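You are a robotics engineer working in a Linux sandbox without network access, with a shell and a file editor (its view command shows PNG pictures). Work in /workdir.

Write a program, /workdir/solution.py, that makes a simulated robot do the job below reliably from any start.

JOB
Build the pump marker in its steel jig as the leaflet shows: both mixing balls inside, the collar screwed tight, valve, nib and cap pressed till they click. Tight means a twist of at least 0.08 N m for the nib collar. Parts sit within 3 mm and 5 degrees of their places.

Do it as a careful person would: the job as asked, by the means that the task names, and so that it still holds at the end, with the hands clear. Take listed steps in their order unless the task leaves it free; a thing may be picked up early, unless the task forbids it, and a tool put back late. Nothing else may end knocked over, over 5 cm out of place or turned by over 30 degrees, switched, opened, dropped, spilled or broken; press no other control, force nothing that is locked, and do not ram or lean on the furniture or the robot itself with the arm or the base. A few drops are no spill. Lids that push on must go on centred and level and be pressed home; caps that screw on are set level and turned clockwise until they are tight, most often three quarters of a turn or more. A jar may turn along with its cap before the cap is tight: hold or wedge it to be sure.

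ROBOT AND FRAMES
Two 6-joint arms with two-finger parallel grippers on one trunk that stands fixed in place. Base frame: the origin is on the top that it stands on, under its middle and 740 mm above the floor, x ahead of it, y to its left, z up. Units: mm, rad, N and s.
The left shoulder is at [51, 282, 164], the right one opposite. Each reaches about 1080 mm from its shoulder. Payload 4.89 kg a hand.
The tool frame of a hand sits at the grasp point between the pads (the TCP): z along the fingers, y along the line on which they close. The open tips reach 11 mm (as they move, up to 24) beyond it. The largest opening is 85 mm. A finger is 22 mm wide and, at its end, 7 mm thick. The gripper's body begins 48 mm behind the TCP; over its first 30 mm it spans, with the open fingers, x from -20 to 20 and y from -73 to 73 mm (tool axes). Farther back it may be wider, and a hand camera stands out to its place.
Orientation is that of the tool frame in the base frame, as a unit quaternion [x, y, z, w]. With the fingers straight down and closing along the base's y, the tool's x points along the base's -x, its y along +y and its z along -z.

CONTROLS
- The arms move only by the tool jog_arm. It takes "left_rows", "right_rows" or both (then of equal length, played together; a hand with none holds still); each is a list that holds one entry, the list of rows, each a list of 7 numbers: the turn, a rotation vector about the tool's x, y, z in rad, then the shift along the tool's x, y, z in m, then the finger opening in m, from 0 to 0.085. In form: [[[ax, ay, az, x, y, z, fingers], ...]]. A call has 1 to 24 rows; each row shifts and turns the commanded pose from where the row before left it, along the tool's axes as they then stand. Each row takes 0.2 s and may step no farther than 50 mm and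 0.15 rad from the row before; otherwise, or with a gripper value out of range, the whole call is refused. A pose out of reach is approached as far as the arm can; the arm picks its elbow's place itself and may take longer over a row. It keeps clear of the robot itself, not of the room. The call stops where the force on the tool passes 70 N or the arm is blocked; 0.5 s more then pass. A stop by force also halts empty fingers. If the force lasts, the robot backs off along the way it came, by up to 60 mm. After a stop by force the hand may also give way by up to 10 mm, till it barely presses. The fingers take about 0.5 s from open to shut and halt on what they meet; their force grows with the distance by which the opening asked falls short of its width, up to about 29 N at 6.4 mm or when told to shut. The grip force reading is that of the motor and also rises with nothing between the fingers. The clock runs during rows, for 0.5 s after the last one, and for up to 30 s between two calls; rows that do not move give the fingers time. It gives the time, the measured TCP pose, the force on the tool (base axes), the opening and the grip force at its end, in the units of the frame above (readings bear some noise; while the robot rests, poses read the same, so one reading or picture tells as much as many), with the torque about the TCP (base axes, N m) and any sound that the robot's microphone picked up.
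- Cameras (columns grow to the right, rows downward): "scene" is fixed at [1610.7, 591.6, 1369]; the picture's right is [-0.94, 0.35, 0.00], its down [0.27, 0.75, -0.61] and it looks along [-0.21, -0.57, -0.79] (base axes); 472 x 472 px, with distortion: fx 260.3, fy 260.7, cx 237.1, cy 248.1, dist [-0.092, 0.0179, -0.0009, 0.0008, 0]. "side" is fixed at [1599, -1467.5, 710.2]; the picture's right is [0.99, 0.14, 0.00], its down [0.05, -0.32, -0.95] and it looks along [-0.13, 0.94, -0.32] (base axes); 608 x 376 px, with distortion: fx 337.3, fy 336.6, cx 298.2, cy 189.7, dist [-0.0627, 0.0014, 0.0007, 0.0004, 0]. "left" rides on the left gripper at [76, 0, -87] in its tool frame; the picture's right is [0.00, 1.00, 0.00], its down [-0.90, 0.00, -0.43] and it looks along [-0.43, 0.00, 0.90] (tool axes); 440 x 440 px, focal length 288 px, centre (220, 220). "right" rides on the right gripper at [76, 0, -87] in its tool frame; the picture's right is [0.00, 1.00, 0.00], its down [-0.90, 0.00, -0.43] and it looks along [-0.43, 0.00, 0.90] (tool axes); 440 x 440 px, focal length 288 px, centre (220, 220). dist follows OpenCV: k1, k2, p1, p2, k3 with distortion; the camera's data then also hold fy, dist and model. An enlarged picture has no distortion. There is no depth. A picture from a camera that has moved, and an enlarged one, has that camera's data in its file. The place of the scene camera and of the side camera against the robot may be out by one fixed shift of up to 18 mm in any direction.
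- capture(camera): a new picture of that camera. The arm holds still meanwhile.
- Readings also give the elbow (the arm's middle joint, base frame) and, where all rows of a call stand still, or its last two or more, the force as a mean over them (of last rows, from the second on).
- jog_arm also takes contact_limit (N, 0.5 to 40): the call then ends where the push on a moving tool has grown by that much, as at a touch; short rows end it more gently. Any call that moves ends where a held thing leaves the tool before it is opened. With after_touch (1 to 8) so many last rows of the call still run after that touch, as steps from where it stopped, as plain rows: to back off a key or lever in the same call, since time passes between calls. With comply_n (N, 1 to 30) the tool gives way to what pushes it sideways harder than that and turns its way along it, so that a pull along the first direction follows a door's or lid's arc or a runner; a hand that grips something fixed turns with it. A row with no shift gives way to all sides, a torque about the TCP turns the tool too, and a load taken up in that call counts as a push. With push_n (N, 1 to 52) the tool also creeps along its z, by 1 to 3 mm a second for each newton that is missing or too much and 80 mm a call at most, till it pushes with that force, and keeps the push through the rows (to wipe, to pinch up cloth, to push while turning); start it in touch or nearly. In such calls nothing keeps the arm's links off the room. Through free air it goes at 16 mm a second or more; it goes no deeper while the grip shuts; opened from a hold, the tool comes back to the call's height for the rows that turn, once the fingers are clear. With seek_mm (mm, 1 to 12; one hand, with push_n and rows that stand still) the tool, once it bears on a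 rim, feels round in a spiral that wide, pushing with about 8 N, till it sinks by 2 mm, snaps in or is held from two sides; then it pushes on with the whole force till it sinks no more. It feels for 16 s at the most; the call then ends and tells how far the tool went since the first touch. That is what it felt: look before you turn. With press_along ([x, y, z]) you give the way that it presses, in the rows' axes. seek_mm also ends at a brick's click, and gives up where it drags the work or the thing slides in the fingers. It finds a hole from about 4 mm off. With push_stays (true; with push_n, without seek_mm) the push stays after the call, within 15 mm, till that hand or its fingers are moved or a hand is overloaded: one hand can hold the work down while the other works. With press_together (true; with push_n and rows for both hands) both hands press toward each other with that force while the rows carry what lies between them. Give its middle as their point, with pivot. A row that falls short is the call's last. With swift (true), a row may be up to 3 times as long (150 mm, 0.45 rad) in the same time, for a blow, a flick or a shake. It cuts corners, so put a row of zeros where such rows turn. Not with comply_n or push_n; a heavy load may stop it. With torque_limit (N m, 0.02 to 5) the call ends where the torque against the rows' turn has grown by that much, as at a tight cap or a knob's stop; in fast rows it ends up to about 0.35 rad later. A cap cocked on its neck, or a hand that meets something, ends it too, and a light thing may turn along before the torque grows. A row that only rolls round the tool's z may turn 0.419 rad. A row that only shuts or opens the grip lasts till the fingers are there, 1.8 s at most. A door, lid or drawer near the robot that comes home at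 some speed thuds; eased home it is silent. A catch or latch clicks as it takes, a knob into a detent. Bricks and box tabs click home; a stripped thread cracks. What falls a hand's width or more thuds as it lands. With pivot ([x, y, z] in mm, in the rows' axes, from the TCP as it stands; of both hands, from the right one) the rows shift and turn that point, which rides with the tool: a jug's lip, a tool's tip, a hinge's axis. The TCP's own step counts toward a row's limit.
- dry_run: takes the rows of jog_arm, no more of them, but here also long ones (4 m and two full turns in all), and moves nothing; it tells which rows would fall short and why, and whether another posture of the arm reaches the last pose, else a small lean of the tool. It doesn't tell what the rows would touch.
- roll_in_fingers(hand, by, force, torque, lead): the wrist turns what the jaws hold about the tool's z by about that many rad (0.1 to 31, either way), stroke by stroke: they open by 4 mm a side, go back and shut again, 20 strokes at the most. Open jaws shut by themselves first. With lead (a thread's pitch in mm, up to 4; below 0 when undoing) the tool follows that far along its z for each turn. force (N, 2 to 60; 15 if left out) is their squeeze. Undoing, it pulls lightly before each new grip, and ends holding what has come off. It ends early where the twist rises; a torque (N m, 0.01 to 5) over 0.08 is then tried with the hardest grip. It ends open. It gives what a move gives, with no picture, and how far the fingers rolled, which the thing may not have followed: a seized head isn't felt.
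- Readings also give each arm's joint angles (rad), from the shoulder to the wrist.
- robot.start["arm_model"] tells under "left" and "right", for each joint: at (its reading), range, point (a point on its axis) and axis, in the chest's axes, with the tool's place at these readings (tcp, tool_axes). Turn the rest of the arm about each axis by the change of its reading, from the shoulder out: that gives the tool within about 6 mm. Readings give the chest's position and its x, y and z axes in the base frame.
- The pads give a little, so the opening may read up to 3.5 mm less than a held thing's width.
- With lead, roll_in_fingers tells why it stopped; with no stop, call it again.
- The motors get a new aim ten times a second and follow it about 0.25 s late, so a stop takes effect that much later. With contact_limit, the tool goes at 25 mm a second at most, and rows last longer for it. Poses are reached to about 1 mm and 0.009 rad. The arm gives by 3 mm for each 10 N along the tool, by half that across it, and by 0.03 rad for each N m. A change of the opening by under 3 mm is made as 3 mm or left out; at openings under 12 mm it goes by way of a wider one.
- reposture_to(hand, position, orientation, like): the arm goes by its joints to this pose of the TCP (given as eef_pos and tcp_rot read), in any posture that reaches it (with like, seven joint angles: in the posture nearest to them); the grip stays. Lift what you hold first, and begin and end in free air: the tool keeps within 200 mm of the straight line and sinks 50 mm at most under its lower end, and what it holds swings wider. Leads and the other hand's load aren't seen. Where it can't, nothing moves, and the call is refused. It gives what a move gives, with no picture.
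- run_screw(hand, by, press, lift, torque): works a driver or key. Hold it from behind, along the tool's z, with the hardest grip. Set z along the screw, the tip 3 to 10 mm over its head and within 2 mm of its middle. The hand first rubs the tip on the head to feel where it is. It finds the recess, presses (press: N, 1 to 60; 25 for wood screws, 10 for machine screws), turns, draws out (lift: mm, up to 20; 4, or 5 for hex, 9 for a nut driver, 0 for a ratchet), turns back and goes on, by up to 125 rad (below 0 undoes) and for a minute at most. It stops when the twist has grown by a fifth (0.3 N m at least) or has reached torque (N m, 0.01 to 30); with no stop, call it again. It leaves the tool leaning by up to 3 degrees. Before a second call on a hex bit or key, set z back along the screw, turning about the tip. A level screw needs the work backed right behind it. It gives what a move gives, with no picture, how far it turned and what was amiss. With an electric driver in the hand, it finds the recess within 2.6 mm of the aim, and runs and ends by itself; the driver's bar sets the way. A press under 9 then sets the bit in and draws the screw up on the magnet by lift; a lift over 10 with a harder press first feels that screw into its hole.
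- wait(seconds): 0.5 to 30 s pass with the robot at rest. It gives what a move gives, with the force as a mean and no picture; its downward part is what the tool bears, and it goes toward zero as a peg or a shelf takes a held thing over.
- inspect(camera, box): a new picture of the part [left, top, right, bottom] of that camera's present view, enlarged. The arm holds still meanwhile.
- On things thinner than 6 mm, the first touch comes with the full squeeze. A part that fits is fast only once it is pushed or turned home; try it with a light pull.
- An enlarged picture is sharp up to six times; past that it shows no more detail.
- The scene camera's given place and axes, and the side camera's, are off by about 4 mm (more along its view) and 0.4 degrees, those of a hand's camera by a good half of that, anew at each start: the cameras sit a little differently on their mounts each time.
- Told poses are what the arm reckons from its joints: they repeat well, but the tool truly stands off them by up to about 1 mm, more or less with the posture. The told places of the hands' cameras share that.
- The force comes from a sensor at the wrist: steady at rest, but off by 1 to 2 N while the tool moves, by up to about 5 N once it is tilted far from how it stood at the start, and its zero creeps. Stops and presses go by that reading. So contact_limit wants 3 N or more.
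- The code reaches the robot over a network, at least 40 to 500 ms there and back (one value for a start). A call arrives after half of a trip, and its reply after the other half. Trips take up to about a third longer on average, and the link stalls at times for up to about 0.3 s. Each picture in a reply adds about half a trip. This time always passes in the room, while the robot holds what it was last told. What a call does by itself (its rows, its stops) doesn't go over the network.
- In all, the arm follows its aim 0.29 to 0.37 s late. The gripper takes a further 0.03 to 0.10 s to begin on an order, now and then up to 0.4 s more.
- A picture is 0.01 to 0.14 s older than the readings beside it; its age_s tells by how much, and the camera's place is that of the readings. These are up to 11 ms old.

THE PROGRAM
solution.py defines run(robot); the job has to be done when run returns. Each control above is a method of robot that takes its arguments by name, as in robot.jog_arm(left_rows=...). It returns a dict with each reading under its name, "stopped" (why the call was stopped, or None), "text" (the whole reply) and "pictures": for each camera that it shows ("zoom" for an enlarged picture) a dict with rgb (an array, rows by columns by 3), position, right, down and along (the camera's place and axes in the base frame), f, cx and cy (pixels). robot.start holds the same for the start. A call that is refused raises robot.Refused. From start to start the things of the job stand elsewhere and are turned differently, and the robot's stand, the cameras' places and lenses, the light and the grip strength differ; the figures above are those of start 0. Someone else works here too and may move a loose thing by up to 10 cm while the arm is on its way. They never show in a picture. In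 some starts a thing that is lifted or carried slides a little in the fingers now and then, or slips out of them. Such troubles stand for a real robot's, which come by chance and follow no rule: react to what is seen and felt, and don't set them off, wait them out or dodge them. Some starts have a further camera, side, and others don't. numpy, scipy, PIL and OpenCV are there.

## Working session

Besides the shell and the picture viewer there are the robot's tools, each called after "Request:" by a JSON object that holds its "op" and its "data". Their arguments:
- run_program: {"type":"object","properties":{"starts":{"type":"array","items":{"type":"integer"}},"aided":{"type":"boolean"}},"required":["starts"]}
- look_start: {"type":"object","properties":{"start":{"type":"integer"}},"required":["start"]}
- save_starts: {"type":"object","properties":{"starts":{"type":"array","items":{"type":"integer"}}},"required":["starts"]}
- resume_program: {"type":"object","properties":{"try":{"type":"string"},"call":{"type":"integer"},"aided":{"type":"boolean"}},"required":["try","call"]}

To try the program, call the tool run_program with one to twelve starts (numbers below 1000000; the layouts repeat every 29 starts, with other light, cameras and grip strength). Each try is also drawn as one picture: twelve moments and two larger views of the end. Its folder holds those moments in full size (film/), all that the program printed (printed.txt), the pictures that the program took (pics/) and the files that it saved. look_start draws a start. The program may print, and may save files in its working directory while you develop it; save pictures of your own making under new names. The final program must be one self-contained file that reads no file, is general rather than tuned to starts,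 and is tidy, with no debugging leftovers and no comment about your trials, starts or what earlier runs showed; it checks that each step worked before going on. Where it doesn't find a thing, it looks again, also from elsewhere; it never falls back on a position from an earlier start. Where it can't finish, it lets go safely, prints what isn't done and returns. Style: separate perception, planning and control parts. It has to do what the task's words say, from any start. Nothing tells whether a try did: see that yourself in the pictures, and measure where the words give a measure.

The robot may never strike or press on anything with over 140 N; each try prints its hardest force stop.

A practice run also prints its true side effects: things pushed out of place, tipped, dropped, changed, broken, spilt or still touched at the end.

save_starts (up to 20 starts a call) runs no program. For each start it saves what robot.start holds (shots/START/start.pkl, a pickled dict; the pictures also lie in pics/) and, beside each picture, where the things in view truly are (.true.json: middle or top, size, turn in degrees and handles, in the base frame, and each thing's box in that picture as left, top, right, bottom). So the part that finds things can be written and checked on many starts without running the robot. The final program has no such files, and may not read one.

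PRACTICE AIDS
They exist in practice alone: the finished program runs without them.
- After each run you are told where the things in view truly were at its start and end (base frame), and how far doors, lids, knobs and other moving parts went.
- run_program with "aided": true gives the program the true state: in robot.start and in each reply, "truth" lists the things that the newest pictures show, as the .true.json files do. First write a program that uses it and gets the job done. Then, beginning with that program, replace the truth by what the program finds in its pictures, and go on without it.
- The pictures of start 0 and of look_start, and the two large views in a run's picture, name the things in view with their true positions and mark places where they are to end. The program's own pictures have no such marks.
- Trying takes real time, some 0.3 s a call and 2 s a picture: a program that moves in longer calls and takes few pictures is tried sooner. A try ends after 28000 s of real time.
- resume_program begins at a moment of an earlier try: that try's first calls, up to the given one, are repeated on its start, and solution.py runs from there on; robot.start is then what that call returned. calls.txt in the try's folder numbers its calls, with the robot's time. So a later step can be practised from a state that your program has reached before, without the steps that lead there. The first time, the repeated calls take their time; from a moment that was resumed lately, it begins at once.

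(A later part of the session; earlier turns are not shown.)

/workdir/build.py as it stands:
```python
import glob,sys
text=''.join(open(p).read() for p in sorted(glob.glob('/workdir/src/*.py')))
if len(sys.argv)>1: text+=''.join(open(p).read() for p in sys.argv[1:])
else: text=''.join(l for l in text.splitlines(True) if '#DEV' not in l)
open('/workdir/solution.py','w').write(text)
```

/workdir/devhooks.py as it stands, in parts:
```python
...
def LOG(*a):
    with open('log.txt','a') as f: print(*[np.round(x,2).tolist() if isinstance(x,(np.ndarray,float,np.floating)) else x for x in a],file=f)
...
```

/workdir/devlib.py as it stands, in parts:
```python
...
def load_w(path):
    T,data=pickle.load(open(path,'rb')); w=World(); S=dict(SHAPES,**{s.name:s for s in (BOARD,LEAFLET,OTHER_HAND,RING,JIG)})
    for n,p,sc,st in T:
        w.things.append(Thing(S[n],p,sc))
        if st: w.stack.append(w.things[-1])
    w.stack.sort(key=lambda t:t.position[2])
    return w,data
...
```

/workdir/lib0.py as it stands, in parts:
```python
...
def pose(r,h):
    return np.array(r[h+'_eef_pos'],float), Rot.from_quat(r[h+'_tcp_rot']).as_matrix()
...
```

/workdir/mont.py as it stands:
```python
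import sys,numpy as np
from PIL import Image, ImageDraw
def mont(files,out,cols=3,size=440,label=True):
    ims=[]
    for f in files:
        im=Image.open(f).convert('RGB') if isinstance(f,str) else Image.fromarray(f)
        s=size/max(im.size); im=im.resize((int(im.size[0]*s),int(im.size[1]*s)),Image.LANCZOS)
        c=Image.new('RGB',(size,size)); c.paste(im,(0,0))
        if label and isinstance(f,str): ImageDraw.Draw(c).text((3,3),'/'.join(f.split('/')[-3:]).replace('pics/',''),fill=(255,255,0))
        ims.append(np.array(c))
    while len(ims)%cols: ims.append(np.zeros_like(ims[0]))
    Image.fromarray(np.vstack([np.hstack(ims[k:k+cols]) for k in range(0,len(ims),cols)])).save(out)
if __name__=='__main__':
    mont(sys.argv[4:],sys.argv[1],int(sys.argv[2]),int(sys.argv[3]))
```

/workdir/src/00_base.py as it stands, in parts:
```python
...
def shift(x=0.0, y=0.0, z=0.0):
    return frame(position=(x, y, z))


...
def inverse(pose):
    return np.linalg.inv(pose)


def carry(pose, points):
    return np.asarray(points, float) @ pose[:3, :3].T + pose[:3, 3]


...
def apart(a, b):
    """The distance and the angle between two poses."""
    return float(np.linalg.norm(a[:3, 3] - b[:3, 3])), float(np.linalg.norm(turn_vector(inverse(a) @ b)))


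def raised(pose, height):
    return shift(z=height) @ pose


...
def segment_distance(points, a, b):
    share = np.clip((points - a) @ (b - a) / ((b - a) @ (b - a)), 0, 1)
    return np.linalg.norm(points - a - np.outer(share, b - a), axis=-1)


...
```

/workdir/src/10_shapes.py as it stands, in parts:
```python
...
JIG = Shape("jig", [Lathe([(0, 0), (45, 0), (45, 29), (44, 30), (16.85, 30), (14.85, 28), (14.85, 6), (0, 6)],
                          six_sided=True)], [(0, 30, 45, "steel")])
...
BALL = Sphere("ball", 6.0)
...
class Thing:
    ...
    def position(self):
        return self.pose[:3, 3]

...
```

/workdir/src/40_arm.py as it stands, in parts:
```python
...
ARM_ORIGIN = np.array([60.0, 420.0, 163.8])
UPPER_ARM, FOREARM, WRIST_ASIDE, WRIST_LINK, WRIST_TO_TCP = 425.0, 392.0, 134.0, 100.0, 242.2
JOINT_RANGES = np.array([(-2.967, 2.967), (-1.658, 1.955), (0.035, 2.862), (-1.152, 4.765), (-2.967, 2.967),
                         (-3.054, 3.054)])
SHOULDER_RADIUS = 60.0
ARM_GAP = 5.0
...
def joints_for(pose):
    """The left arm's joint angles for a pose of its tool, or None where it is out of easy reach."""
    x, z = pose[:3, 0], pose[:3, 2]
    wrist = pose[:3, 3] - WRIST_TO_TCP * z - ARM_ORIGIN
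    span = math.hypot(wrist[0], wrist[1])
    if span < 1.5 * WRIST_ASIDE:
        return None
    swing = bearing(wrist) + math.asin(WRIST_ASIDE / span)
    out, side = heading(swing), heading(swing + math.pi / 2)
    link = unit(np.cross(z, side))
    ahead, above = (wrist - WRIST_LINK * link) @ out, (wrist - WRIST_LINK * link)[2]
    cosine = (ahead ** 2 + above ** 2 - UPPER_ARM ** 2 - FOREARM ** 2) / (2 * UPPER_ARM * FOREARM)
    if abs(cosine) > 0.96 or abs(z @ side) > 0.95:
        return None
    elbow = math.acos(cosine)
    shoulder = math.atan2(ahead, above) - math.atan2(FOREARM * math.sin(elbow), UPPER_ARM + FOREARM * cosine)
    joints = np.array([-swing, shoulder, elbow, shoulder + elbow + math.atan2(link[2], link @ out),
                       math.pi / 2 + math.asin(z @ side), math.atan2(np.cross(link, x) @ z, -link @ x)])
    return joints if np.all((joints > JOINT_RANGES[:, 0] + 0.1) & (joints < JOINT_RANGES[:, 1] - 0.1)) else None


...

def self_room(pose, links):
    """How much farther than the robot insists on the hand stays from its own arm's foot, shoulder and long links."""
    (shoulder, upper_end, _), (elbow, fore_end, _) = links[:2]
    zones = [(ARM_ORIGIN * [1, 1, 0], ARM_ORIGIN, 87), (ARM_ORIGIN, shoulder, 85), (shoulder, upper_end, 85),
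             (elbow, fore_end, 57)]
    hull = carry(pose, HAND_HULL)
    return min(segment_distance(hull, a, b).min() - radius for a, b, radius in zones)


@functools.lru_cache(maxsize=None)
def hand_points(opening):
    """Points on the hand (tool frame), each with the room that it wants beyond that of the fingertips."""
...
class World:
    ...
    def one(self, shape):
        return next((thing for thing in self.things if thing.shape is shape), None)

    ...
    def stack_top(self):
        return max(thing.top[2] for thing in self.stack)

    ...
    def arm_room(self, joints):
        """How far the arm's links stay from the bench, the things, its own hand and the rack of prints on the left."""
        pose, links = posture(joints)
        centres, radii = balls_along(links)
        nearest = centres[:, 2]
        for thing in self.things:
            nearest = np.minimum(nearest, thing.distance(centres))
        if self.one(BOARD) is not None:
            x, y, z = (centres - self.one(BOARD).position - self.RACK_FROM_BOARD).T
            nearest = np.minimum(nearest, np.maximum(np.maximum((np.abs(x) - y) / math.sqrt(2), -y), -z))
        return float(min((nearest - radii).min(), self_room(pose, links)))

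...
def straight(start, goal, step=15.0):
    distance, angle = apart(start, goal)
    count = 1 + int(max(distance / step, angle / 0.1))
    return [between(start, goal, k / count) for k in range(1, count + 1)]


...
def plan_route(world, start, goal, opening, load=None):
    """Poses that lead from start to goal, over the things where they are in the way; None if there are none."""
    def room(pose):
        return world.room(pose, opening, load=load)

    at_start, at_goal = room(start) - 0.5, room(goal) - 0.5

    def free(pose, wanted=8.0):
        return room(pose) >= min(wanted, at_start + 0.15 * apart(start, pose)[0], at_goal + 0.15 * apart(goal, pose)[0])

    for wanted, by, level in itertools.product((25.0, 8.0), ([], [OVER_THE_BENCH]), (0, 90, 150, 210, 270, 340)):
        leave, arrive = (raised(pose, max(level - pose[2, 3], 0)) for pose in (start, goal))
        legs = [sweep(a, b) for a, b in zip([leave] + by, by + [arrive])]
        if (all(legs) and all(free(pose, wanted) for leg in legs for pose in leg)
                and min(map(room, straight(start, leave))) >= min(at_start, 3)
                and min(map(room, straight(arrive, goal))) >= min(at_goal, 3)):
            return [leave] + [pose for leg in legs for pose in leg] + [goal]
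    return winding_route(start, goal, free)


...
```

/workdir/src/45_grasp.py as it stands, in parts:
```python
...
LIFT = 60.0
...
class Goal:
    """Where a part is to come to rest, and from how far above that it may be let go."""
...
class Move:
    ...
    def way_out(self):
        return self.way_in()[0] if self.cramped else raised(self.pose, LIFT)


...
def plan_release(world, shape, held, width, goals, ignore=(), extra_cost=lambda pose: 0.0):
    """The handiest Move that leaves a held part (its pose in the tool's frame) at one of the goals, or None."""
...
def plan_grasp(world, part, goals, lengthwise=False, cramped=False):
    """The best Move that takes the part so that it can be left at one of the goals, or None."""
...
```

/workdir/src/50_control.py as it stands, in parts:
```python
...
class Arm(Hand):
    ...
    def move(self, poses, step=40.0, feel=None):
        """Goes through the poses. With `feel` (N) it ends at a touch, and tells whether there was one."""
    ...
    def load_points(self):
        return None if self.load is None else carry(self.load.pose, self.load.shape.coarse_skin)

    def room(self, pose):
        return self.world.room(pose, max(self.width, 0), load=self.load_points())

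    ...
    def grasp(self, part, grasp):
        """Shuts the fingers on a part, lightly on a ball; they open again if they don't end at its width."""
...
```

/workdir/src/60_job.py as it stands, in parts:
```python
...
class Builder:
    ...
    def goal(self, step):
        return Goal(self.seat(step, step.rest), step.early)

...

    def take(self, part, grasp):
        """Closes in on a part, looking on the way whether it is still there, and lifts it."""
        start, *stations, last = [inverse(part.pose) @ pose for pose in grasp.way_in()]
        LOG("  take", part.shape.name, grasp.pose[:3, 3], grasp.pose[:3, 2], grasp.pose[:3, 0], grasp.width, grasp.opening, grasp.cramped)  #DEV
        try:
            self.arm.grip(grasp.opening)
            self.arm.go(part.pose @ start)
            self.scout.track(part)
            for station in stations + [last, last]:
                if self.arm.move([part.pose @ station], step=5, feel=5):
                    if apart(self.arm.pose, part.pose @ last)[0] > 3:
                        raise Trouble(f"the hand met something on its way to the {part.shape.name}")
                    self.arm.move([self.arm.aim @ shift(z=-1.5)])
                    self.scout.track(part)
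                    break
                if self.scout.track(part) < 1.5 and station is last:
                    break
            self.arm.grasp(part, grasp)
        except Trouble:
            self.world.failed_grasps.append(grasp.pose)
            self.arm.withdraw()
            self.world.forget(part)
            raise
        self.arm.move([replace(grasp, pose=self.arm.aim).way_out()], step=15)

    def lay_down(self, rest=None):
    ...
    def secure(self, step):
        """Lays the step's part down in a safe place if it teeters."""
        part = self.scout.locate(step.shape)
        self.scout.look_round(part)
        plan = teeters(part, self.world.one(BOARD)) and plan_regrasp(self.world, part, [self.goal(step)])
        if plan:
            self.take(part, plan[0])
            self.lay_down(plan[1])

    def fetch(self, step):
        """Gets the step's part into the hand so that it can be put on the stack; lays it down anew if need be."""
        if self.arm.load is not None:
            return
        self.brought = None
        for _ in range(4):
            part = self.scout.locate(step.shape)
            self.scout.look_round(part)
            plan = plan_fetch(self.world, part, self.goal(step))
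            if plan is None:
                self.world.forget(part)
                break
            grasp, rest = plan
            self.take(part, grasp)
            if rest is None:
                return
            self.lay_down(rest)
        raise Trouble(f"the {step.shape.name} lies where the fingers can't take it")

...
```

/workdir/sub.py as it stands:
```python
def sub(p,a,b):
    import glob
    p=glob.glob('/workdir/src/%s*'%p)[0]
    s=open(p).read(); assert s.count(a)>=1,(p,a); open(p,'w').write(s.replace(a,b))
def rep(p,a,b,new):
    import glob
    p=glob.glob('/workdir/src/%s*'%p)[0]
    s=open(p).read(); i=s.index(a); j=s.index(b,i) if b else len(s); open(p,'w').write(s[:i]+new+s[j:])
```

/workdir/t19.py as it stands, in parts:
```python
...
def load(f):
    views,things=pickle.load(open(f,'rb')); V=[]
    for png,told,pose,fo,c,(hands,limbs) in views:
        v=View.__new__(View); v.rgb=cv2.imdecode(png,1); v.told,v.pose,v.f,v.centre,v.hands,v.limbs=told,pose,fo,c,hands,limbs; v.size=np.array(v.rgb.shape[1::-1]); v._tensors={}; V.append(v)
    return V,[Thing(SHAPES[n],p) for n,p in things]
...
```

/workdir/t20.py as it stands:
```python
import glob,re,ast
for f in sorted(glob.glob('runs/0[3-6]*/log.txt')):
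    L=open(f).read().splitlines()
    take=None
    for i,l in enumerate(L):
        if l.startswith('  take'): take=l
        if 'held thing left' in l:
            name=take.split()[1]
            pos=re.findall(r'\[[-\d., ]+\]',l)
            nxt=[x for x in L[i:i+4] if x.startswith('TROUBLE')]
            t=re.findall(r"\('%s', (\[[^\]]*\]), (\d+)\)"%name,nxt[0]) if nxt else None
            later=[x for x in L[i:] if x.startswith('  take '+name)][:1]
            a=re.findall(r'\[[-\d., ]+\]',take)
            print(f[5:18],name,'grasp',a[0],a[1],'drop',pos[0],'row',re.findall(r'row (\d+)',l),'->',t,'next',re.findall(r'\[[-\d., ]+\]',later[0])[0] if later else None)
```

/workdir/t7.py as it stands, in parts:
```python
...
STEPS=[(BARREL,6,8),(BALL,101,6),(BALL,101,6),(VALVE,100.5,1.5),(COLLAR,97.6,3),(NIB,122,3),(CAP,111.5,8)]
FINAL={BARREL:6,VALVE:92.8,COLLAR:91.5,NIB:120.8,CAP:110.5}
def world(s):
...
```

```bash
cd /workdir && sed -i 's/name=take.split()\[1\]/\n            if take is None: continue\n            name=take.split()[1]/' t20.py && python3 t20.py | tail -n +16; cat dev.py; cat src/00_base.py | sed -n 1,131p
```

```text
050_start7/lo nib grasp [560.16, 289.3, 33.18] [0.58, -0.37, -0.73] drop [429.3, 229.9, 349.9] row ['22'] -> [('[392.0, 235.0, 8.0]', '90')] next [379.55, 234.11, 26.98]
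052_start147/ valve grasp [574.15, -25.94, 28.43] [-0.48, 0.0, -0.88] drop [487.4, -109.4, 128.2] row ['11'] -> [('[534.0, -175.0, 12.0]', '74')] next [548.3, -162.11, 31.62]
052_start150/ cap grasp [459.68, 250.43, 37.75] [0.33, -0.49, -0.81] drop [521.4, 175.7, 258.0] row ['15'] -> [('[497.0, 153.0, 24.0]', '90')] next [491.91, 159.31, 35.01]
052_start153/ barrel grasp [463.42, 298.76, 28.03] [-0.72, 0.0, -0.7] drop [546.9, 104.6, 136.6] row ['12'] -> None next [637.11, 94.4, 28.98]
052_start160/ valve grasp [558.71, 105.16, 25.88] [-0.84, -0.18, -0.51] drop [552.4, 75.7, 139.6] row ['7'] -> [('[767.0, 67.0, -729.0]', '180')] next None
052_start173/ ball grasp [202.11, 243.2, 24.0] [-0.61, -0.61, -0.5] drop [282.0, 267.7, 63.6] row ['10'] -> [] next None
060_start150/ barrel grasp [400.56, -14.28, 33.57] [-0.17, 0.33, -0.93] drop [456.03, -55.28, 135.25] row ['18'] -> [('[372.0, -46.0, 14.0]', '90')] next [379.66, -31.88, 34.71]
060_start150/ collar grasp [549.55, 200.14, 38.57] [0.64, -0.06, -0.77] drop [550.86, 198.34, 207.68] row ['9'] -> [('[661.0, 158.0, 15.0]', '100')] next [660.14, 159.96, 30.59]
060_start160/ barrel grasp [480.02, 240.3, 93.61] [-0.0, 0.0, -1.0] drop [480.23, 240.62, 153.77] row ['4'] -> [('[481.0, 240.0, 58.0]', '0')] next [479.88, 240.19, 93.61]
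060_start160/ cap grasp [460.15, 64.59, 36.7] [0.49, 0.07, -0.87] drop [459.9, 64.61, 99.51] row ['1'] -> [('[447.0, 63.0, 32.0]', '180')] next [435.15, 68.73, 40.5]
060_start160/ cap grasp [399.55, 311.56, 32.06] [0.25, -0.0, -0.97] drop [439.67, 267.42, 106.82] row ['6'] -> [('[512.0, 486.0, 16.0]', '90')] next None
import glob,pickle,json,sys,time,os
for _f in sorted(glob.glob('/workdir/src/*.py')): exec(compile(open(_f).read(),_f,'exec'))
from mont import mont
np.set_printoptions(suppress=True,precision=3,linewidth=200)
exec(open('/workdir/devlib.py').read())
"""Builds the pump marker in its steel jig.

The left hand does the work; its camera finds every part by fitting a model of the part's edges to
enlarged pictures. Lengths are in mm, angles in rad; a pose is a 4 x 4 matrix in the base frame.

The file has six parts: geometry, models of the things, perception, planning, control, and the job itself.
"""
import collections
import contextlib
import copy
import functools
import itertools
import math
from dataclasses import dataclass, replace

import cv2
import numpy as np
from scipy import ndimage
from scipy.spatial.transform import Rotation


# ======================================================================================================
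# Geometry
# ======================================================================================================

UP = np.array([0.0, 0.0, 1.0])


def unit(v):
    v = np.asarray(v, float)
    return v / np.maximum(np.linalg.norm(v, axis=-1, keepdims=True), 1e-12)


def turn(vector):
    return cv2.Rodrigues(np.asarray(vector, float))[0]


def turn_vector(rotation):
    return Rotation.from_matrix(rotation[:3, :3]).as_rotvec()


def frame(rotation=np.eye(3), position=(0.0, 0.0, 0.0)):
    pose = np.eye(4)
    pose[:3, :3], pose[:3, 3] = rotation, position
    return pose


def shift(x=0.0, y=0.0, z=0.0):
    return frame(position=(x, y, z))


def spin(angle):
    return frame(turn(UP * angle))


def inverse(pose):
    return np.linalg.inv(pose)


def carry(pose, points):
    return np.asarray(points, float) @ pose[:3, :3].T + pose[:3, 3]


def heading(angle):
    return np.array([math.cos(angle), math.sin(angle), 0.0])


def bearing(vector):
    return math.atan2(vector[1], vector[0])


def angle_between(a, b):
    return math.acos(float(np.clip(unit(a) @ unit(b), -1, 1)))


def wrap(angle, period=2 * math.pi):
    return (angle + period / 2) % period - period / 2


def tipped(tilt, towards):
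    """The rotation that tips the z axis by `tilt` towards the given compass angle."""
    return turn(UP * towards) @ turn([0, tilt, 0])


def aligning(a, b):
    """The smallest rotation that takes direction a to direction b."""
    axis = np.cross(a, b)
    return turn(unit(axis) * angle_between(a, b)) if np.linalg.norm(axis) > 1e-9 else np.eye(3)


def nudged(pose, twist):
    """The pose moved in its own axes by twist = (x, y, z, turn about x, y, z)."""
    return pose @ frame(turn(twist[3:6]), twist[:3])


def between(a, b, share):
    """The pose that lies this share of the straight way from a to b."""
    return frame(a[:3, :3] @ turn(share * turn_vector(inverse(a) @ b)), a[:3, 3] + share * (b[:3, 3] - a[:3, 3]))


def apart(a, b):
    """The distance and the angle between two poses."""
    return float(np.linalg.norm(a[:3, 3] - b[:3, 3])), float(np.linalg.norm(turn_vector(inverse(a) @ b)))


def raised(pose, height):
    return shift(z=height) @ pose


def downward(position, yaw=0.0):
    """The pose of the tool with its fingers straight down."""
    return frame(turn(UP * yaw) @ np.diag([-1.0, 1.0, -1.0]), position)


def box_distance(points, low, high):
    """Signed distance of points from a box that is aligned with the axes."""
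    beyond = np.maximum(np.asarray(low) - points, points - np.asarray(high))
    return np.linalg.norm(np.maximum(beyond, 0), axis=-1) + np.minimum(beyond.max(axis=-1), 0)


def segment_distance(points, a, b):
    share = np.clip((points - a) @ (b - a) / ((b - a) @ (b - a)), 0, 1)
    return np.linalg.norm(points - a - np.outer(share, b - a), axis=-1)


def box_points(low, high, gap):
    axes = [np.linspace(a, b, 2 + int((b - a) / gap)) for a, b in zip(low, high)]
    grid = np.stack(np.meshgrid(*axes, indexing="ij"), axis=-1)
    shell = np.ones(grid.shape[:3], bool)
    shell[1:-1, 1:-1, 1:-1] = False
    return grid[shell]
```

```bash
cd /workdir && cat devlib.py | tail -40; cat > t21.py <<'E'
exec(open('dev.py').read())
w,data=load_w('runs/060_start150/w057_route.pkl')
a,g,width=data
print(a,g,width)
print(joints_for(a),joints_for(g),w.room(a,width),w.room(g,width))
print([(t.shape.name,t.position.round()) for t in w.things])
E
python3 t21.py
```

```text
import pickle,time
SHAPES={'jig':JIG,'barrel':BARREL,'ball':BALL,'valve':VALVE,'collar':COLLAR,'nib':NIB,'cap':CAP,'board':BOARD,'leaflet':LEAFLET}
def shape_of(t): return SHAPES.get(t['name'].split()[-1])
def draw(view,shape,pose,hidden=(),im=None,col=(255,255,0)):
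    im=view.rgb.copy() if im is None else im
    _,px,_=Sight(view,shape,hidden).outline(inverse(view.pose)@pose,max(0.8,3*(inverse(view.pose)@pose)[2,3]/view.f))
    for u in px: cv2.circle(im,(int(u[0]*16),int(u[1]*16)),10,col,-1,cv2.LINE_AA,4)
    return im
def LOG(*a):
    with open('log.txt','a') as f: print(*[np.round(x,2).tolist() if isinstance(x,(np.ndarray,float,np.floating)) else x for x in a],file=f)
def load_data(start):
    import glob
    L,data,T=pickle.load(open(sorted(glob.glob('/workdir/runs/*_start%d/data.pkl'%start))[-1],'rb')); out=[]
    for tag,png,told,f,c,hands in data:
        v=View(dict(rgb=cv2.imdecode(png,1),right=told[:3,0],down=told[:3,1],along=told[:3,2],position=told[:3,3],f=f,cx=c[0]+.5,cy=c[1]+.5),hands=hands)
        out.append((tag,v))
    return L,out
def load_k(path):
    V,T=pickle.load(open(path,'rb')); out=[]
    for png,told,pose,f,c,hands in V:
        hands,limbs=hands if isinstance(hands,tuple) else (hands,None)
        v=View(dict(rgb=cv2.imdecode(png,1),right=told[:3,0],down=told[:3,1],along=told[:3,2],position=told[:3,3],f=f,cx=c[0]+.5,cy=c[1]+.5),hands=hands,limbs=limbs); v.pose=pose; out.append(v)
    return out,[Thing(SHAPES[n],p) for n,p in T]
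def LOG(*a): print(*[np.round(x,2).tolist() if isinstance(x,(np.ndarray,float,np.floating)) else x for x in a])
def load_w(path):
    T,data=pickle.load(open(path,'rb')); w=World(); S=dict(SHAPES,**{s.name:s for s in (BOARD,LEAFLET,OTHER_HAND,RING,JIG)})
    for n,p,sc,st in T:
        w.things.append(Thing(S[n],p,sc))
        if st: w.stack.append(w.things[-1])
    w.stack.sort(key=lambda t:t.position[2])
    return w,data
def DUMP(*a): pass
[[  0.907   0.258  -0.331 626.625]
 [  0.242  -0.966  -0.089 304.263]
 [ -0.343   0.001  -0.939 149.406]
 [  0.      0.      0.      1.   ]] [[ -0.515  -0.007  -0.857 682.582]
 [ -0.004   1.     -0.006 292.114]
 [  0.857   0.     -0.515  70.071]
 [  0.      0.      0.      1.   ]] 33.9
None [-0.009  1.157  0.552  0.68   1.572 -0.001] -inf 32.0
[('board', array([491., 136.,   0.])), ('leaflet', array([358., -41.,   0.])), ('ring', array([535.,  71.,  12.])), ('ring', array([535., 114.,  12.])), ('jig', array([523., -70.,  15.])), ('barrel', array([523., -70.,  56.])), ('valve', array([523., -70., 104.])), ('collar', array([523., -70., 114.])), ('cap', array([466., 242.,  22.])), ('right hand', array([ 411., -321.,  378.])), ('nib', array([581., 291.,   8.]))]
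```

```bash
cd /workdir && cat sub.py && grep -n "joints_for\|JOINT_RANGES\|arm_room" src/*.py | cut -c1-170
```

```text
def sub(p,a,b):
    import glob
    p=glob.glob('/workdir/src/%s*'%p)[0]
    s=open(p).read(); assert s.count(a)>=1,(p,a); open(p,'w').write(s.replace(a,b))
def rep(p,a,b,new):
    import glob
    p=glob.glob('/workdir/src/%s*'%p)[0]
    s=open(p).read(); i=s.index(a); j=s.index(b,i) if b else len(s); open(p,'w').write(s[:i]+new+s[j:])
src/40_arm.py:9:JOINT_RANGES = np.array([(-2.967, 2.967), (-1.658, 1.955), (0.035, 2.862), (-1.152, 4.765), (-2.967, 2.967),
src/40_arm.py:16:def joints_for(pose):
src/40_arm.py:34:    return joints if np.all((joints > JOINT_RANGES[:, 0] + 0.1) & (joints < JOINT_RANGES[:, 1] - 0.1)) else None
src/40_arm.py:128:    def arm_room(self, joints):
src/40_arm.py:142:        joints, leaflet = joints_for(pose), self.one(LEAFLET)
src/40_arm.py:150:        joints = joints_for(pose)
src/40_arm.py:151:        spare = -math.inf if joints is None else self.arm_room(joints) - ARM_GAP
src/40_arm.py:164:    first, last = joints_for(start), joints_for(goal)
src/40_arm.py:180:    trees = [[[joints_for(pose)]] for pose in (start, goal)]
src/45_grasp.py:92:    joints = joints_for(pose)
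src/45_grasp.py:93:    if joints is None or world.arm_room(joints) < ARM_GAP:
src/48_looks.py:32:    limbs = balls_along(posture(joints_for(pose))[1])
src/55_camera.py:18:        joints = joints_for(self.hands[0].pose) if self.hand is not self.hands[0] else None
```

```bash
cd /workdir && cat > e.py <<'E'
from sub import *
rep('40','JOINT_RANGES = ','SHOULDER_RADIUS','''EASY_ANGLES = np.array([(-2.867, 2.867), (-1.558, 1.855), (0.284, 2.762), (-1.052, 4.665), (0.318, 2.824),
                        (-2.954, 2.954)])
''')
sub('40','''def joints_for(pose):
    """The left arm's joint angles for a pose of its tool, or None where it is out of easy reach."""''','''def ease(joints):
    """How far the joints stay inside the angles at which the arm moves freely. They can go 0.1 rad beyond."""
    return float(np.minimum(joints - EASY_ANGLES[:, 0], EASY_ANGLES[:, 1] - joints).min())


def joints_for(pose):
    """The left arm's joint angles for a pose of its tool, or None where it is out of reach."""''')
sub('40','if span < 1.5 * WRIST_ASIDE:','if span < 1.2 * WRIST_ASIDE:')
sub('40','if abs(cosine) > 0.96 or abs(z @ side) > 0.95:','if abs(cosine) >= 1 or abs(z @ side) > 0.99:')
sub('40','return joints if np.all((joints > JOINT_RANGES[:, 0] + 0.1) & (joints < JOINT_RANGES[:, 1] - 0.1)) else None','return joints if ease(joints) > -0.1 else None')
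sub('40','''def self_room(pose, links):
    """How much farther than the robot insists on the hand stays from its own arm's foot, shoulder and long links."""
    (shoulder, upper_end, _), (elbow, fore_end, _) = links[:2]
''','''def self_room(pose, links):
    """How much farther than the robot insists on the hand stays from its own arm's foot, shoulder and long links."""
    (shoulder, upper_end, _), (elbow, fore_end, _) = links[:2]
    wrist_room = np.linalg.norm((links[3][1] - ARM_ORIGIN)[:2]) - 1.46 * WRIST_ASIDE
''')
sub('40','return min(segment_distance(hull, a, b).min() - radius for a, b, radius in zones)','return min(wrist_room, *(segment_distance(hull, a, b).min() - radius for a, b, radius in zones))')
sub('40','''        """How far the arm's links stay from the bench, the things, its own hand and the rack of prints on the left."""''','''        """How far the arm stays from the bench, the things, the rack of prints on the left, and its own limits."""''')
sub('40','return float(min((nearest - radii).min(), self_room(pose, links)))','return float(min((nearest - radii).min(), self_room(pose, links), ARM_GAP + 300 * ease(joints)))')
E
python3 e.py && cat >> t21.py <<'E'
r=plan_route(w,a,g,width); print(len(r)); print(np.array([np.r_[p[:3,3],joints_for(p)[5],w.room(p,width)] for p in r]))
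E
python3 t21.py; cat t7.py
```

```text
[[  0.907   0.258  -0.331 626.625]
 [  0.242  -0.966  -0.089 304.263]
 [ -0.343   0.001  -0.939 149.406]
 [  0.      0.      0.      1.   ]] [[ -0.515  -0.007  -0.857 682.582]
 [ -0.004   1.     -0.006 292.114]
 [  0.857   0.     -0.515  70.071]
 [  0.      0.      0.      1.   ]] 33.9
[-0.062  0.435  1.498  1.589  1.502 -2.954] [-0.009  1.157  0.552  0.68   1.572 -0.001] -0.13268025460617672 32.0
[('board', array([491., 136.,   0.])), ('leaflet', array([358., -41.,   0.])), ('ring', array([535.,  71.,  12.])), ('ring', array([535., 114.,  12.])), ('jig', array([523., -70.,  15.])), ('barrel', array([523., -70.,  56.])), ('valve', array([523., -70., 104.])), ('collar', array([523., -70., 114.])), ('cap', array([466., 242.,  22.])), ('right hand', array([ 411., -321.,  378.])), ('nib', array([581., 291.,   8.]))]
29
[[626.625 304.263 149.406  -2.954  -0.133]
 [631.08  304.067 147.237  -2.845  32.   ]
 [635.371 303.843 144.976  -2.736  32.   ]
 [639.496 303.593 142.627  -2.626  32.   ]
 [643.45  303.317 140.192  -2.517  32.   ]
 [647.231 303.017 137.677  -2.408  32.   ]
 [650.837 302.692 135.083  -2.298  32.   ]
 [654.264 302.344 132.417  -2.189  32.   ]
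 [657.512 301.974 129.681  -2.079  32.   ]
 [660.576 301.583 126.879  -1.97   32.   ]
 [663.456 301.172 124.015  -1.861  32.   ]
 [666.149 300.741 121.095  -1.751  32.   ]
 [668.652 300.292 118.121  -1.642  32.   ]
 [670.965 299.826 115.097  -1.532  32.   ]
 [673.086 299.344 112.029  -1.423  32.   ]
 [675.012 298.847 108.921  -1.314  32.   ]
 [676.742 298.335 105.776  -1.204  32.   ]
 [678.276 297.811 102.6    -1.095  32.   ]
 [679.611 297.275  99.396  -0.985  32.   ]
 [680.748 296.729  96.169  -0.876  32.   ]
 [681.684 296.173  92.924  -0.767  32.   ]
 [682.419 295.609  89.665  -0.657  32.   ]
 [682.953 295.037  86.397  -0.548  32.   ]
 [683.284 294.46   83.123  -0.439  32.   ]
 [683.413 293.878  79.849  -0.329  32.   ]
 [683.339 293.292  76.58   -0.22   32.   ]
 [683.062 292.704  73.319  -0.11   32.   ]
 [682.582 292.114  70.071  -0.001  32.   ]
 [682.582 292.114  70.071  -0.001  32.   ]]
exec(open('dev.py').read())
cv2.setNumThreads(1); SHAPES['ring']=RING
STEPS=[(BARREL,6,8),(BALL,101,6),(BALL,101,6),(VALVE,100.5,1.5),(COLLAR,97.6,3),(NIB,122,3),(CAP,111.5,8)]
FINAL={BARREL:6,VALVE:92.8,COLLAR:91.5,NIB:120.8,CAP:110.5}
def world(s):
    W=World(); W.things=[Thing(SHAPES[n],p) for n,p in pickle.load(open('v/f%d.pkl'%s,'rb'))]
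    if s==125: W.things.append(Thing(BALL,shift(246,184,6)))
    if s==144: W.things.append(Thing(BALL,shift(191,232,6)))
    for t in W.things:
        if isinstance(t.shape,Shape) and t.shape is not RING:
            sk=carry(t.pose,t.shape.skin(1.5)[0]); t.pose=raised(t.pose,np.clip((ground_level(W.one(BOARD),sk)-sk[:,2]).max(),-2,2))

    W.things.append(Thing(OTHER_HAND,watching(W.one(JIG).position+UP*110))); return W
if __name__=='__main__':
  for s in [int(a) for a in sys.argv[1:]]:
    W=world(s); jig=W.one(JIG); out=str(s); t0=time.time()
    for S,foot,early in STEPS:
        part=W.one(S); goal=Goal(jig.pose@shift(z=foot+S.length/2-15),early)
        m=plan_grasp(W,part,[goal])
        for k in range(3):
            if m is not None or S is BALL: break
            t1=time.time(); rg=plan_regrasp(W,part,[goal])
            if rg is None: break
            r=plan_release(W,S,inverse(rg[0].pose)@part.pose,rg[0].width,[rg[1]],[part]); part.pose=rg[1].pose
            out+=' |RE %.0f/%.0f t%.0f az%.0f %s %.0fs'%(math.degrees(angle_between(rg[0].pose[:3,2],-UP)),math.degrees(angle_between(r.pose[:3,2],-UP)),math.degrees(angle_between(part.axis,UP)),math.degrees(bearing(part.axis)),(part.position-W.one(BOARD).position).round(),time.time()-t1)
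            m=plan_grasp(W,part,[goal])
        if m is None: out+=' |%s NONE t%.0f %s'%(S.name[:3],math.degrees(angle_between(part.axis,UP)),part.position.round())
        else:
            r=plan_release(W,S,inverse(m.pose)@part.pose,m.width,[goal],[part])
            out+=' |%s %.0f/%.0f'%(S.name[:3],math.degrees(angle_between(m.pose[:3,2],-UP)),math.degrees(angle_between(r.pose[:3,2],-UP)))
        W.things.remove(part)
        if S is not BALL: W.things.append(Thing(S,jig.pose@shift(z=FINAL[S]+S.length/2-15)))
    print(out,'%.0fs'%(time.time()-t0),flush=True)
```

```bash
cd /workdir && cat > e.py <<'E'
from sub import *
sub('45','''@functools.lru_cache(maxsize=None)
def grips_at(''','''def plan_lift(world, grasp, load, target):
    """Poses that lift a load and bring it toward the target low over the things, so that it could not fall far."""
    def room(pose):
        return world.room(pose, grasp.width, load=load)

    way = (target - carry(grasp.pose, load.mean(axis=0))) * [1, 1, 0]
    options = [(0.0, [grasp.way_out()])]
    for height in () if grasp.cramped else (25.0, 40.0, LIFT):
        leave = raised(grasp.pose, height)
        level = list(itertools.takewhile(lambda pose: room(pose) > 15, [leave] + straight(leave, shift(*way) @ leave)))
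        while level and min(room(raised(level[-1], up)) for up in (15, 45, 80, 120)) < 25:
            level.pop()
        if len(level) > 2:
            options.append((len(level) * (150 - height), [leave, level[-1]]))
    return max(options, key=lambda option: option[0])[1]


@functools.lru_cache(maxsize=None)
def grips_at(''')
sub('60','''    def take(self, part, grasp):
        """Closes in on a part, looking on the way whether it is still there, and lifts it."""''','''    def take(self, part, grasp, goal):
        """Closes in on a part, looking on the way whether it is still there, and sets off with it toward the goal."""''')
sub('60','''        self.arm.move([replace(grasp, pose=self.arm.aim).way_out()], step=15)
''','''        way = plan_lift(self.world, replace(grasp, pose=self.arm.aim), self.arm.load_points(), goal.pose[:3, 3])
        LOG("  lift", [p[:3, 3].round().tolist() for p in way])  #DEV
        self.arm.move(way, step=15)
''')
sub('60','self.take(part, plan[0])','self.take(part, *plan)')
sub('60','self.take(part, grasp)\n','self.take(part, grasp, rest or self.goal(step))\n')
E
python3 e.py && cat > t22.py <<'E'
exec(open('t7.py').read().split("if __name__")[0])
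for s in [int(a) for a in sys.argv[1:]]:
    W=world(s); jig=W.one(JIG); W.stack=[jig]; out=str(s); t0=time.time()
    for S,foot,early in STEPS:
        part=W.one(S); goal=Goal(jig.pose@shift(z=foot+S.length/2-15),early)
        m=plan_grasp(W,part,[goal])
        W.things.remove(part)
        if m is not None:
            held=inverse(m.pose)@part.pose; load=carry(held,S.coarse_skin); t1=time.time()
            way=plan_lift(W,m,load,goal.pose[:3,3]); t1=time.time()-t1
            r=plan_release(W,S,held,m.width,[goal]); hov=raised(r.pose,W.stack_top()+40-Thing(S,r.pose@held).foot[2])
            t2=time.time(); route=plan_route(W,way[-1],hov,m.width,load); t2=time.time()-t2
            out+=' |%s h%.0f %.0f/%.0f top%s %.1f'%(S.name[:3],way[0][2,3]-m.pose[2,3],apart(way[0],way[-1])[0],np.linalg.norm((part.position-jig.position)[:2]),None if route is None else round(max(p[2,3] for p in route)-hov[2,3]),t1+t2)
        if S is not BALL: W.things.append(Thing(S,jig.pose@shift(z=FINAL[S]+S.length/2-15))); W.stack.append(W.things[-1])
    print(out,flush=True)
E
cat par.sh; timeout 560 bash par.sh t22.py
```

```text
export OMP_NUM_THREADS=1; python3 $1 $(seq 116 130) > v/o1.txt 2>&1 &  python3 $1 $(seq 131 144) > v/o2.txt 2>&1; wait; cat v/o1.txt v/o2.txt
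116 |bar h40 343/343 top0 0.4 |bal h40 230/331 top0 0.3 |bal h25 97/181 top0 0.4 |val h25 115/229 top0 0.4 |col h40 118/251 top93 0.5 |nib h25 180/268 top0 0.5 |cap h25 58/158 top46 0.8
117 |bar h40 266/266 top0 0.2 |bal h60 59/148 top0 0.1 |bal h60 42/126 top0 0.2 |val h60 27/95 top0 0.1 |col h60 0/165 top49 0.2 |nib h40 200/285 top59 0.3 |cap h25 147/250 top0 0.4
118 |bar h60 190/190 top28 0.3 |bal h40 157/257 top0 0.3 |bal h25 100/214 top0 0.3 |col h25 144/287 top17 0.4 |nib h40 118/208 top66 0.5 |cap h25 252/341 top49 0.7
119 |bar h60 273/273 top0 0.2 |bal h60 147/236 top0 0.2 |bal h40 219/321 top0 0.2 |val h25 98/181 top0 0.2 |col h40 72/157 top42 0.3 |nib h25 268/355 top68 0.5 |cap h40 252/400 top0 0.5
120 |bal h25 118/236 top0 0.2 |bal h40 100/201 top0 0.3 |col h40 89/179 top0 0.4 |nib h25 57/171 top6 0.3 |cap h25 194/284 top49 0.5
121 |bar h60 140/140 top28 0.4 |bal h25 104/223 top0 0.3 |bal h25 129/243 top0 0.3 |val h25 142/227 top0 0.3 |col h60 57/272 top36 0.3 |cap h25 217/318 top49 0.6
122 |bar h40 120/120 top0 0.2 |bal h40 188/290 top0 0.2 |bal h40 186/286 top0 0.2 |val h25 98/210 top0 0.3 |col h60 0/190 top0 0.2 |nib h25 203/335 top53 0.5 |cap h60 0/361 top4 0.1
123 |bar h40 205/205 top0 0.3 |bal h25 159/274 top0 0.3 |bal h25 160/262 top0 0.4 |val h25 163/267 top0 0.3 |col h25 72/348 top40 0.3 |nib h25 261/348 top0 0.4 |cap h25 104/328 top0 0.4
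124 |bal h60 190/278 top0 0.2 |bal h40 89/193 top0 0.3 |val h40 409/482 top0 0.5 |col h40 56/169 top0 0.4 |cap h25 116/218 top49 0.5
125 |bar h40 277/277 top0 0.4 |bal h25 129/214 top0 0.4 |bal h60 0/328 top0 1.5 |col h40 88/219 top33 0.4 |nib h25 29/324 top0 0.2 |cap h40 89/356 top0 0.2
126 |bar h60 236/235 top0 0.4 |bal h25 132/249 top0 0.2 |bal h40 84/182 top0 0.2 |val h60 285/359 top0 0.2 |col h60 0/248 top6 0.1 |nib h25 172/317 top5 0.4 |cap h25 219/336 top0 0.5
127 |bar h40 178/178 top0 0.3 |bal h25 164/284 top0 0.3 |bal h40 230/331 top0 0.3 |val h25 105/194 top0 0.3 |col h25 158/299 top36 0.3 |nib h40 282/354 top6 0.5
128 |bar h40 142/142 top0 0.2 |bal h25 178/296 top0 0.3 |bal h25 56/167 top0 0.4 |val h40 113/198 top0 0.3 |col h25 263/407 top36 0.5 |nib h60 224/343 top6 0.4 |cap h25 180/300 top2 0.6
129 |bar h60 248/246 top91 0.5 |bal h60 170/240 top0 0.2 |bal h60 44/133 top0 0.2 |val h25 159/260 top0 0.3 |col h25 178/269 top77 0.5 |nib h40 209/313 top0 0.4 |cap h25 204/320 top49 0.5
130 |bar h40 215/215 top0 0.3 |bal h40 104/178 top0 0.3 |bal h40 70/169 top0 0.2 |val h60 42/112 top0 0.2 |col h25 99/211 top40 0.3 |nib h25 148/236 top6 0.4 |cap h25 201/302 top0 0.5
131 |bar h60 347/347 top0 0.3 |bal h60 200/286 top0 0.3 |bal h60 388/477 top0 0.3 |val h25 132/219 top34 0.5 |col h40 75/179 top17 0.4 |nib h60 238/402 top53 0.5 |cap h40 58/173 top46 0.5
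132 |bar h40 156/156 top0 0.3 |bal h25 114/227 top0 0.3 |bal h25 145/262 top0 0.3 |val h25 195/299 top0 0.4 |col h40 280/357 top0 0.4 |nib h25 190/322 top0 0.4 |cap h25 192/310 top45 0.6
133 |bar h60 234/234 top0 0.3 |bal h60 157/243 top0 0.2 |bal h40 161/263 top0 0.2 |val h25 149/252 top0 0.3 |col h25 103/195 top36 0.5 |nib h40 259/329 top59 0.5 |cap h25 175/307 top45 0.6
134 |bal h60 128/213 top0 0.3 |bal h60 208/297 top0 0.2 |val h25 118/206 top0 0.4 |col h60 0/176 top40 0.4 |nib h60 295/397 top59 0.5 |cap h25 120/330 top114 0.6
135 |bar h40 134/134 top0 0.2 |bal h40 89/194 top0 0.2 |bal h60 225/315 top0 0.2 |val h40 100/185 top0 0.3 |col h60 192/353 top40 0.3 |nib h60 295/368 top53 0.5 |cap h40 133/207 top38 0.5
136 |bar h40 191/191 top0 0.3 |bal h25 208/327 top0 0.4 |bal h60 284/359 top0 0.3 |val h25 189/291 top0 0.4 |col h40 119/309 top36 0.5 |nib h60 202/273 top6 0.4 |cap h40 55/165 top2 0.5
137 |bar h40 109/109 top0 0.3 |bal h40 133/237 top0 0.2 |bal h40 162/281 top0 0.2 |val h40 74/163 top0 0.2 |col h25 149/251 top40 0.4 |nib h60 0/139 top52 0.3 |cap h25 58/274 top0 0.3
138 |bar h60 134/133 top28 0.3 |bal h25 73/190 top0 0.2 |bal h60 162/251 top0 0.2 |val h40 130/217 top0 0.2 |col h25 44/148 top0 0.2 |nib h25 160/246 top6 0.3 |cap h40 188/275 top49 0.4
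139 |bar h60 276/276 top0 0.2 |bal h25 164/284 top0 0.3 |bal h60 322/409 top0 0.2 |val h40 83/166 top0 0.2 |col h60 29/212 top39 0.3 |nib h60 237/327 top0 0.3 |cap h25 192/281 top0 0.3
140 |bar h40 184/184 top0 0.2 |bal h60 238/327 top0 0.2 |bal h25 159/288 top0 0.2 |val h60 274/347 top0 0.2 |col h40 86/201 top40 0.2 |cap h25 73/291 top1 0.3
141 |bar h60 70/100 top23 0.3 |bal h60 299/374 top0 0.3 |bal h60 322/381 top0 0.4 |val h25 115/229 top0 0.4 |col h25 28/194 top36 0.5 |nib h25 192/279 top0 0.5 |cap h25 255/345 top0 0.7
142 |bar h40 263/263 top0 0.3 |bal h40 69/167 top0 0.2 |bal h25 219/335 top0 0.3 |val h60 221/279 top26 0.2 |col h40 86/201 top36 0.4 |nib h25 115/260 top2 0.3 |cap h25 86/228 top116 0.5
143 |bar h40 269/269 top0 0.3 |bal h60 220/308 top0 0.2 |bal h60 29/189 top0 0.1 |val h40 144/231 top0 0.3 |nib h25 193/388 top53 0.4 |cap h60 291/408 top49 0.4
144 |bar h60 171/171 top203 1.2 |bal h40 283/387 top0 0.4 |val h60 127/198 top0 0.3 |nib h25 29/235 top0 0.3 |cap h25 217/332 top0 0.3
```

```bash
cd /workdir && cat > e.py <<'E'
from sub import *
sub('40','(0, 90, 150, 210, 270, 340))','(0, *range(100, 341, 30)))')
E
python3 e.py && python3 t22.py 116 121 129 134 142 144 && python3 build.py devhooks.py
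```

```text
116 |bar h40 343/343 top0 0.4 |bal h40 230/331 top0 0.3 |bal h25 97/181 top0 0.4 |val h25 115/229 top0 0.3 |col h40 118/251 top73 0.6 |nib h25 180/268 top0 0.5 |cap h25 58/158 top26 0.9
121 |bar h60 140/140 top38 0.4 |bal h25 104/223 top0 0.3 |bal h25 129/243 top0 0.3 |val h25 142/227 top0 0.3 |col h60 57/272 top46 0.4 |cap h25 217/318 top29 0.6
129 |bar h60 248/246 top41 0.5 |bal h60 170/240 top0 0.3 |bal h60 44/133 top0 0.2 |val h25 159/260 top0 0.3 |col h25 178/269 top57 0.6 |nib h40 209/313 top9 0.5 |cap h25 204/320 top29 0.6
134 |bal h60 128/213 top0 0.3 |bal h60 208/297 top0 0.2 |val h25 118/206 top0 0.4 |col h60 0/176 top20 0.4 |nib h60 295/397 top9 0.5 |cap h25 120/330 top54 0.6
142 |bar h40 263/263 top0 0.3 |bal h40 69/167 top0 0.2 |bal h25 219/335 top0 0.3 |val h60 221/279 top0 0.2 |col h40 86/201 top16 0.5 |nib h25 115/260 top0 0.3 |cap h25 86/228 top56 0.5
144 |bar h60 171/171 top3 0.5 |bal h40 283/387 top0 0.3 |val h60 127/198 top0 0.3 |nib h25 29/235 top0 0.3 |cap h25 217/332 top0 0.3
```

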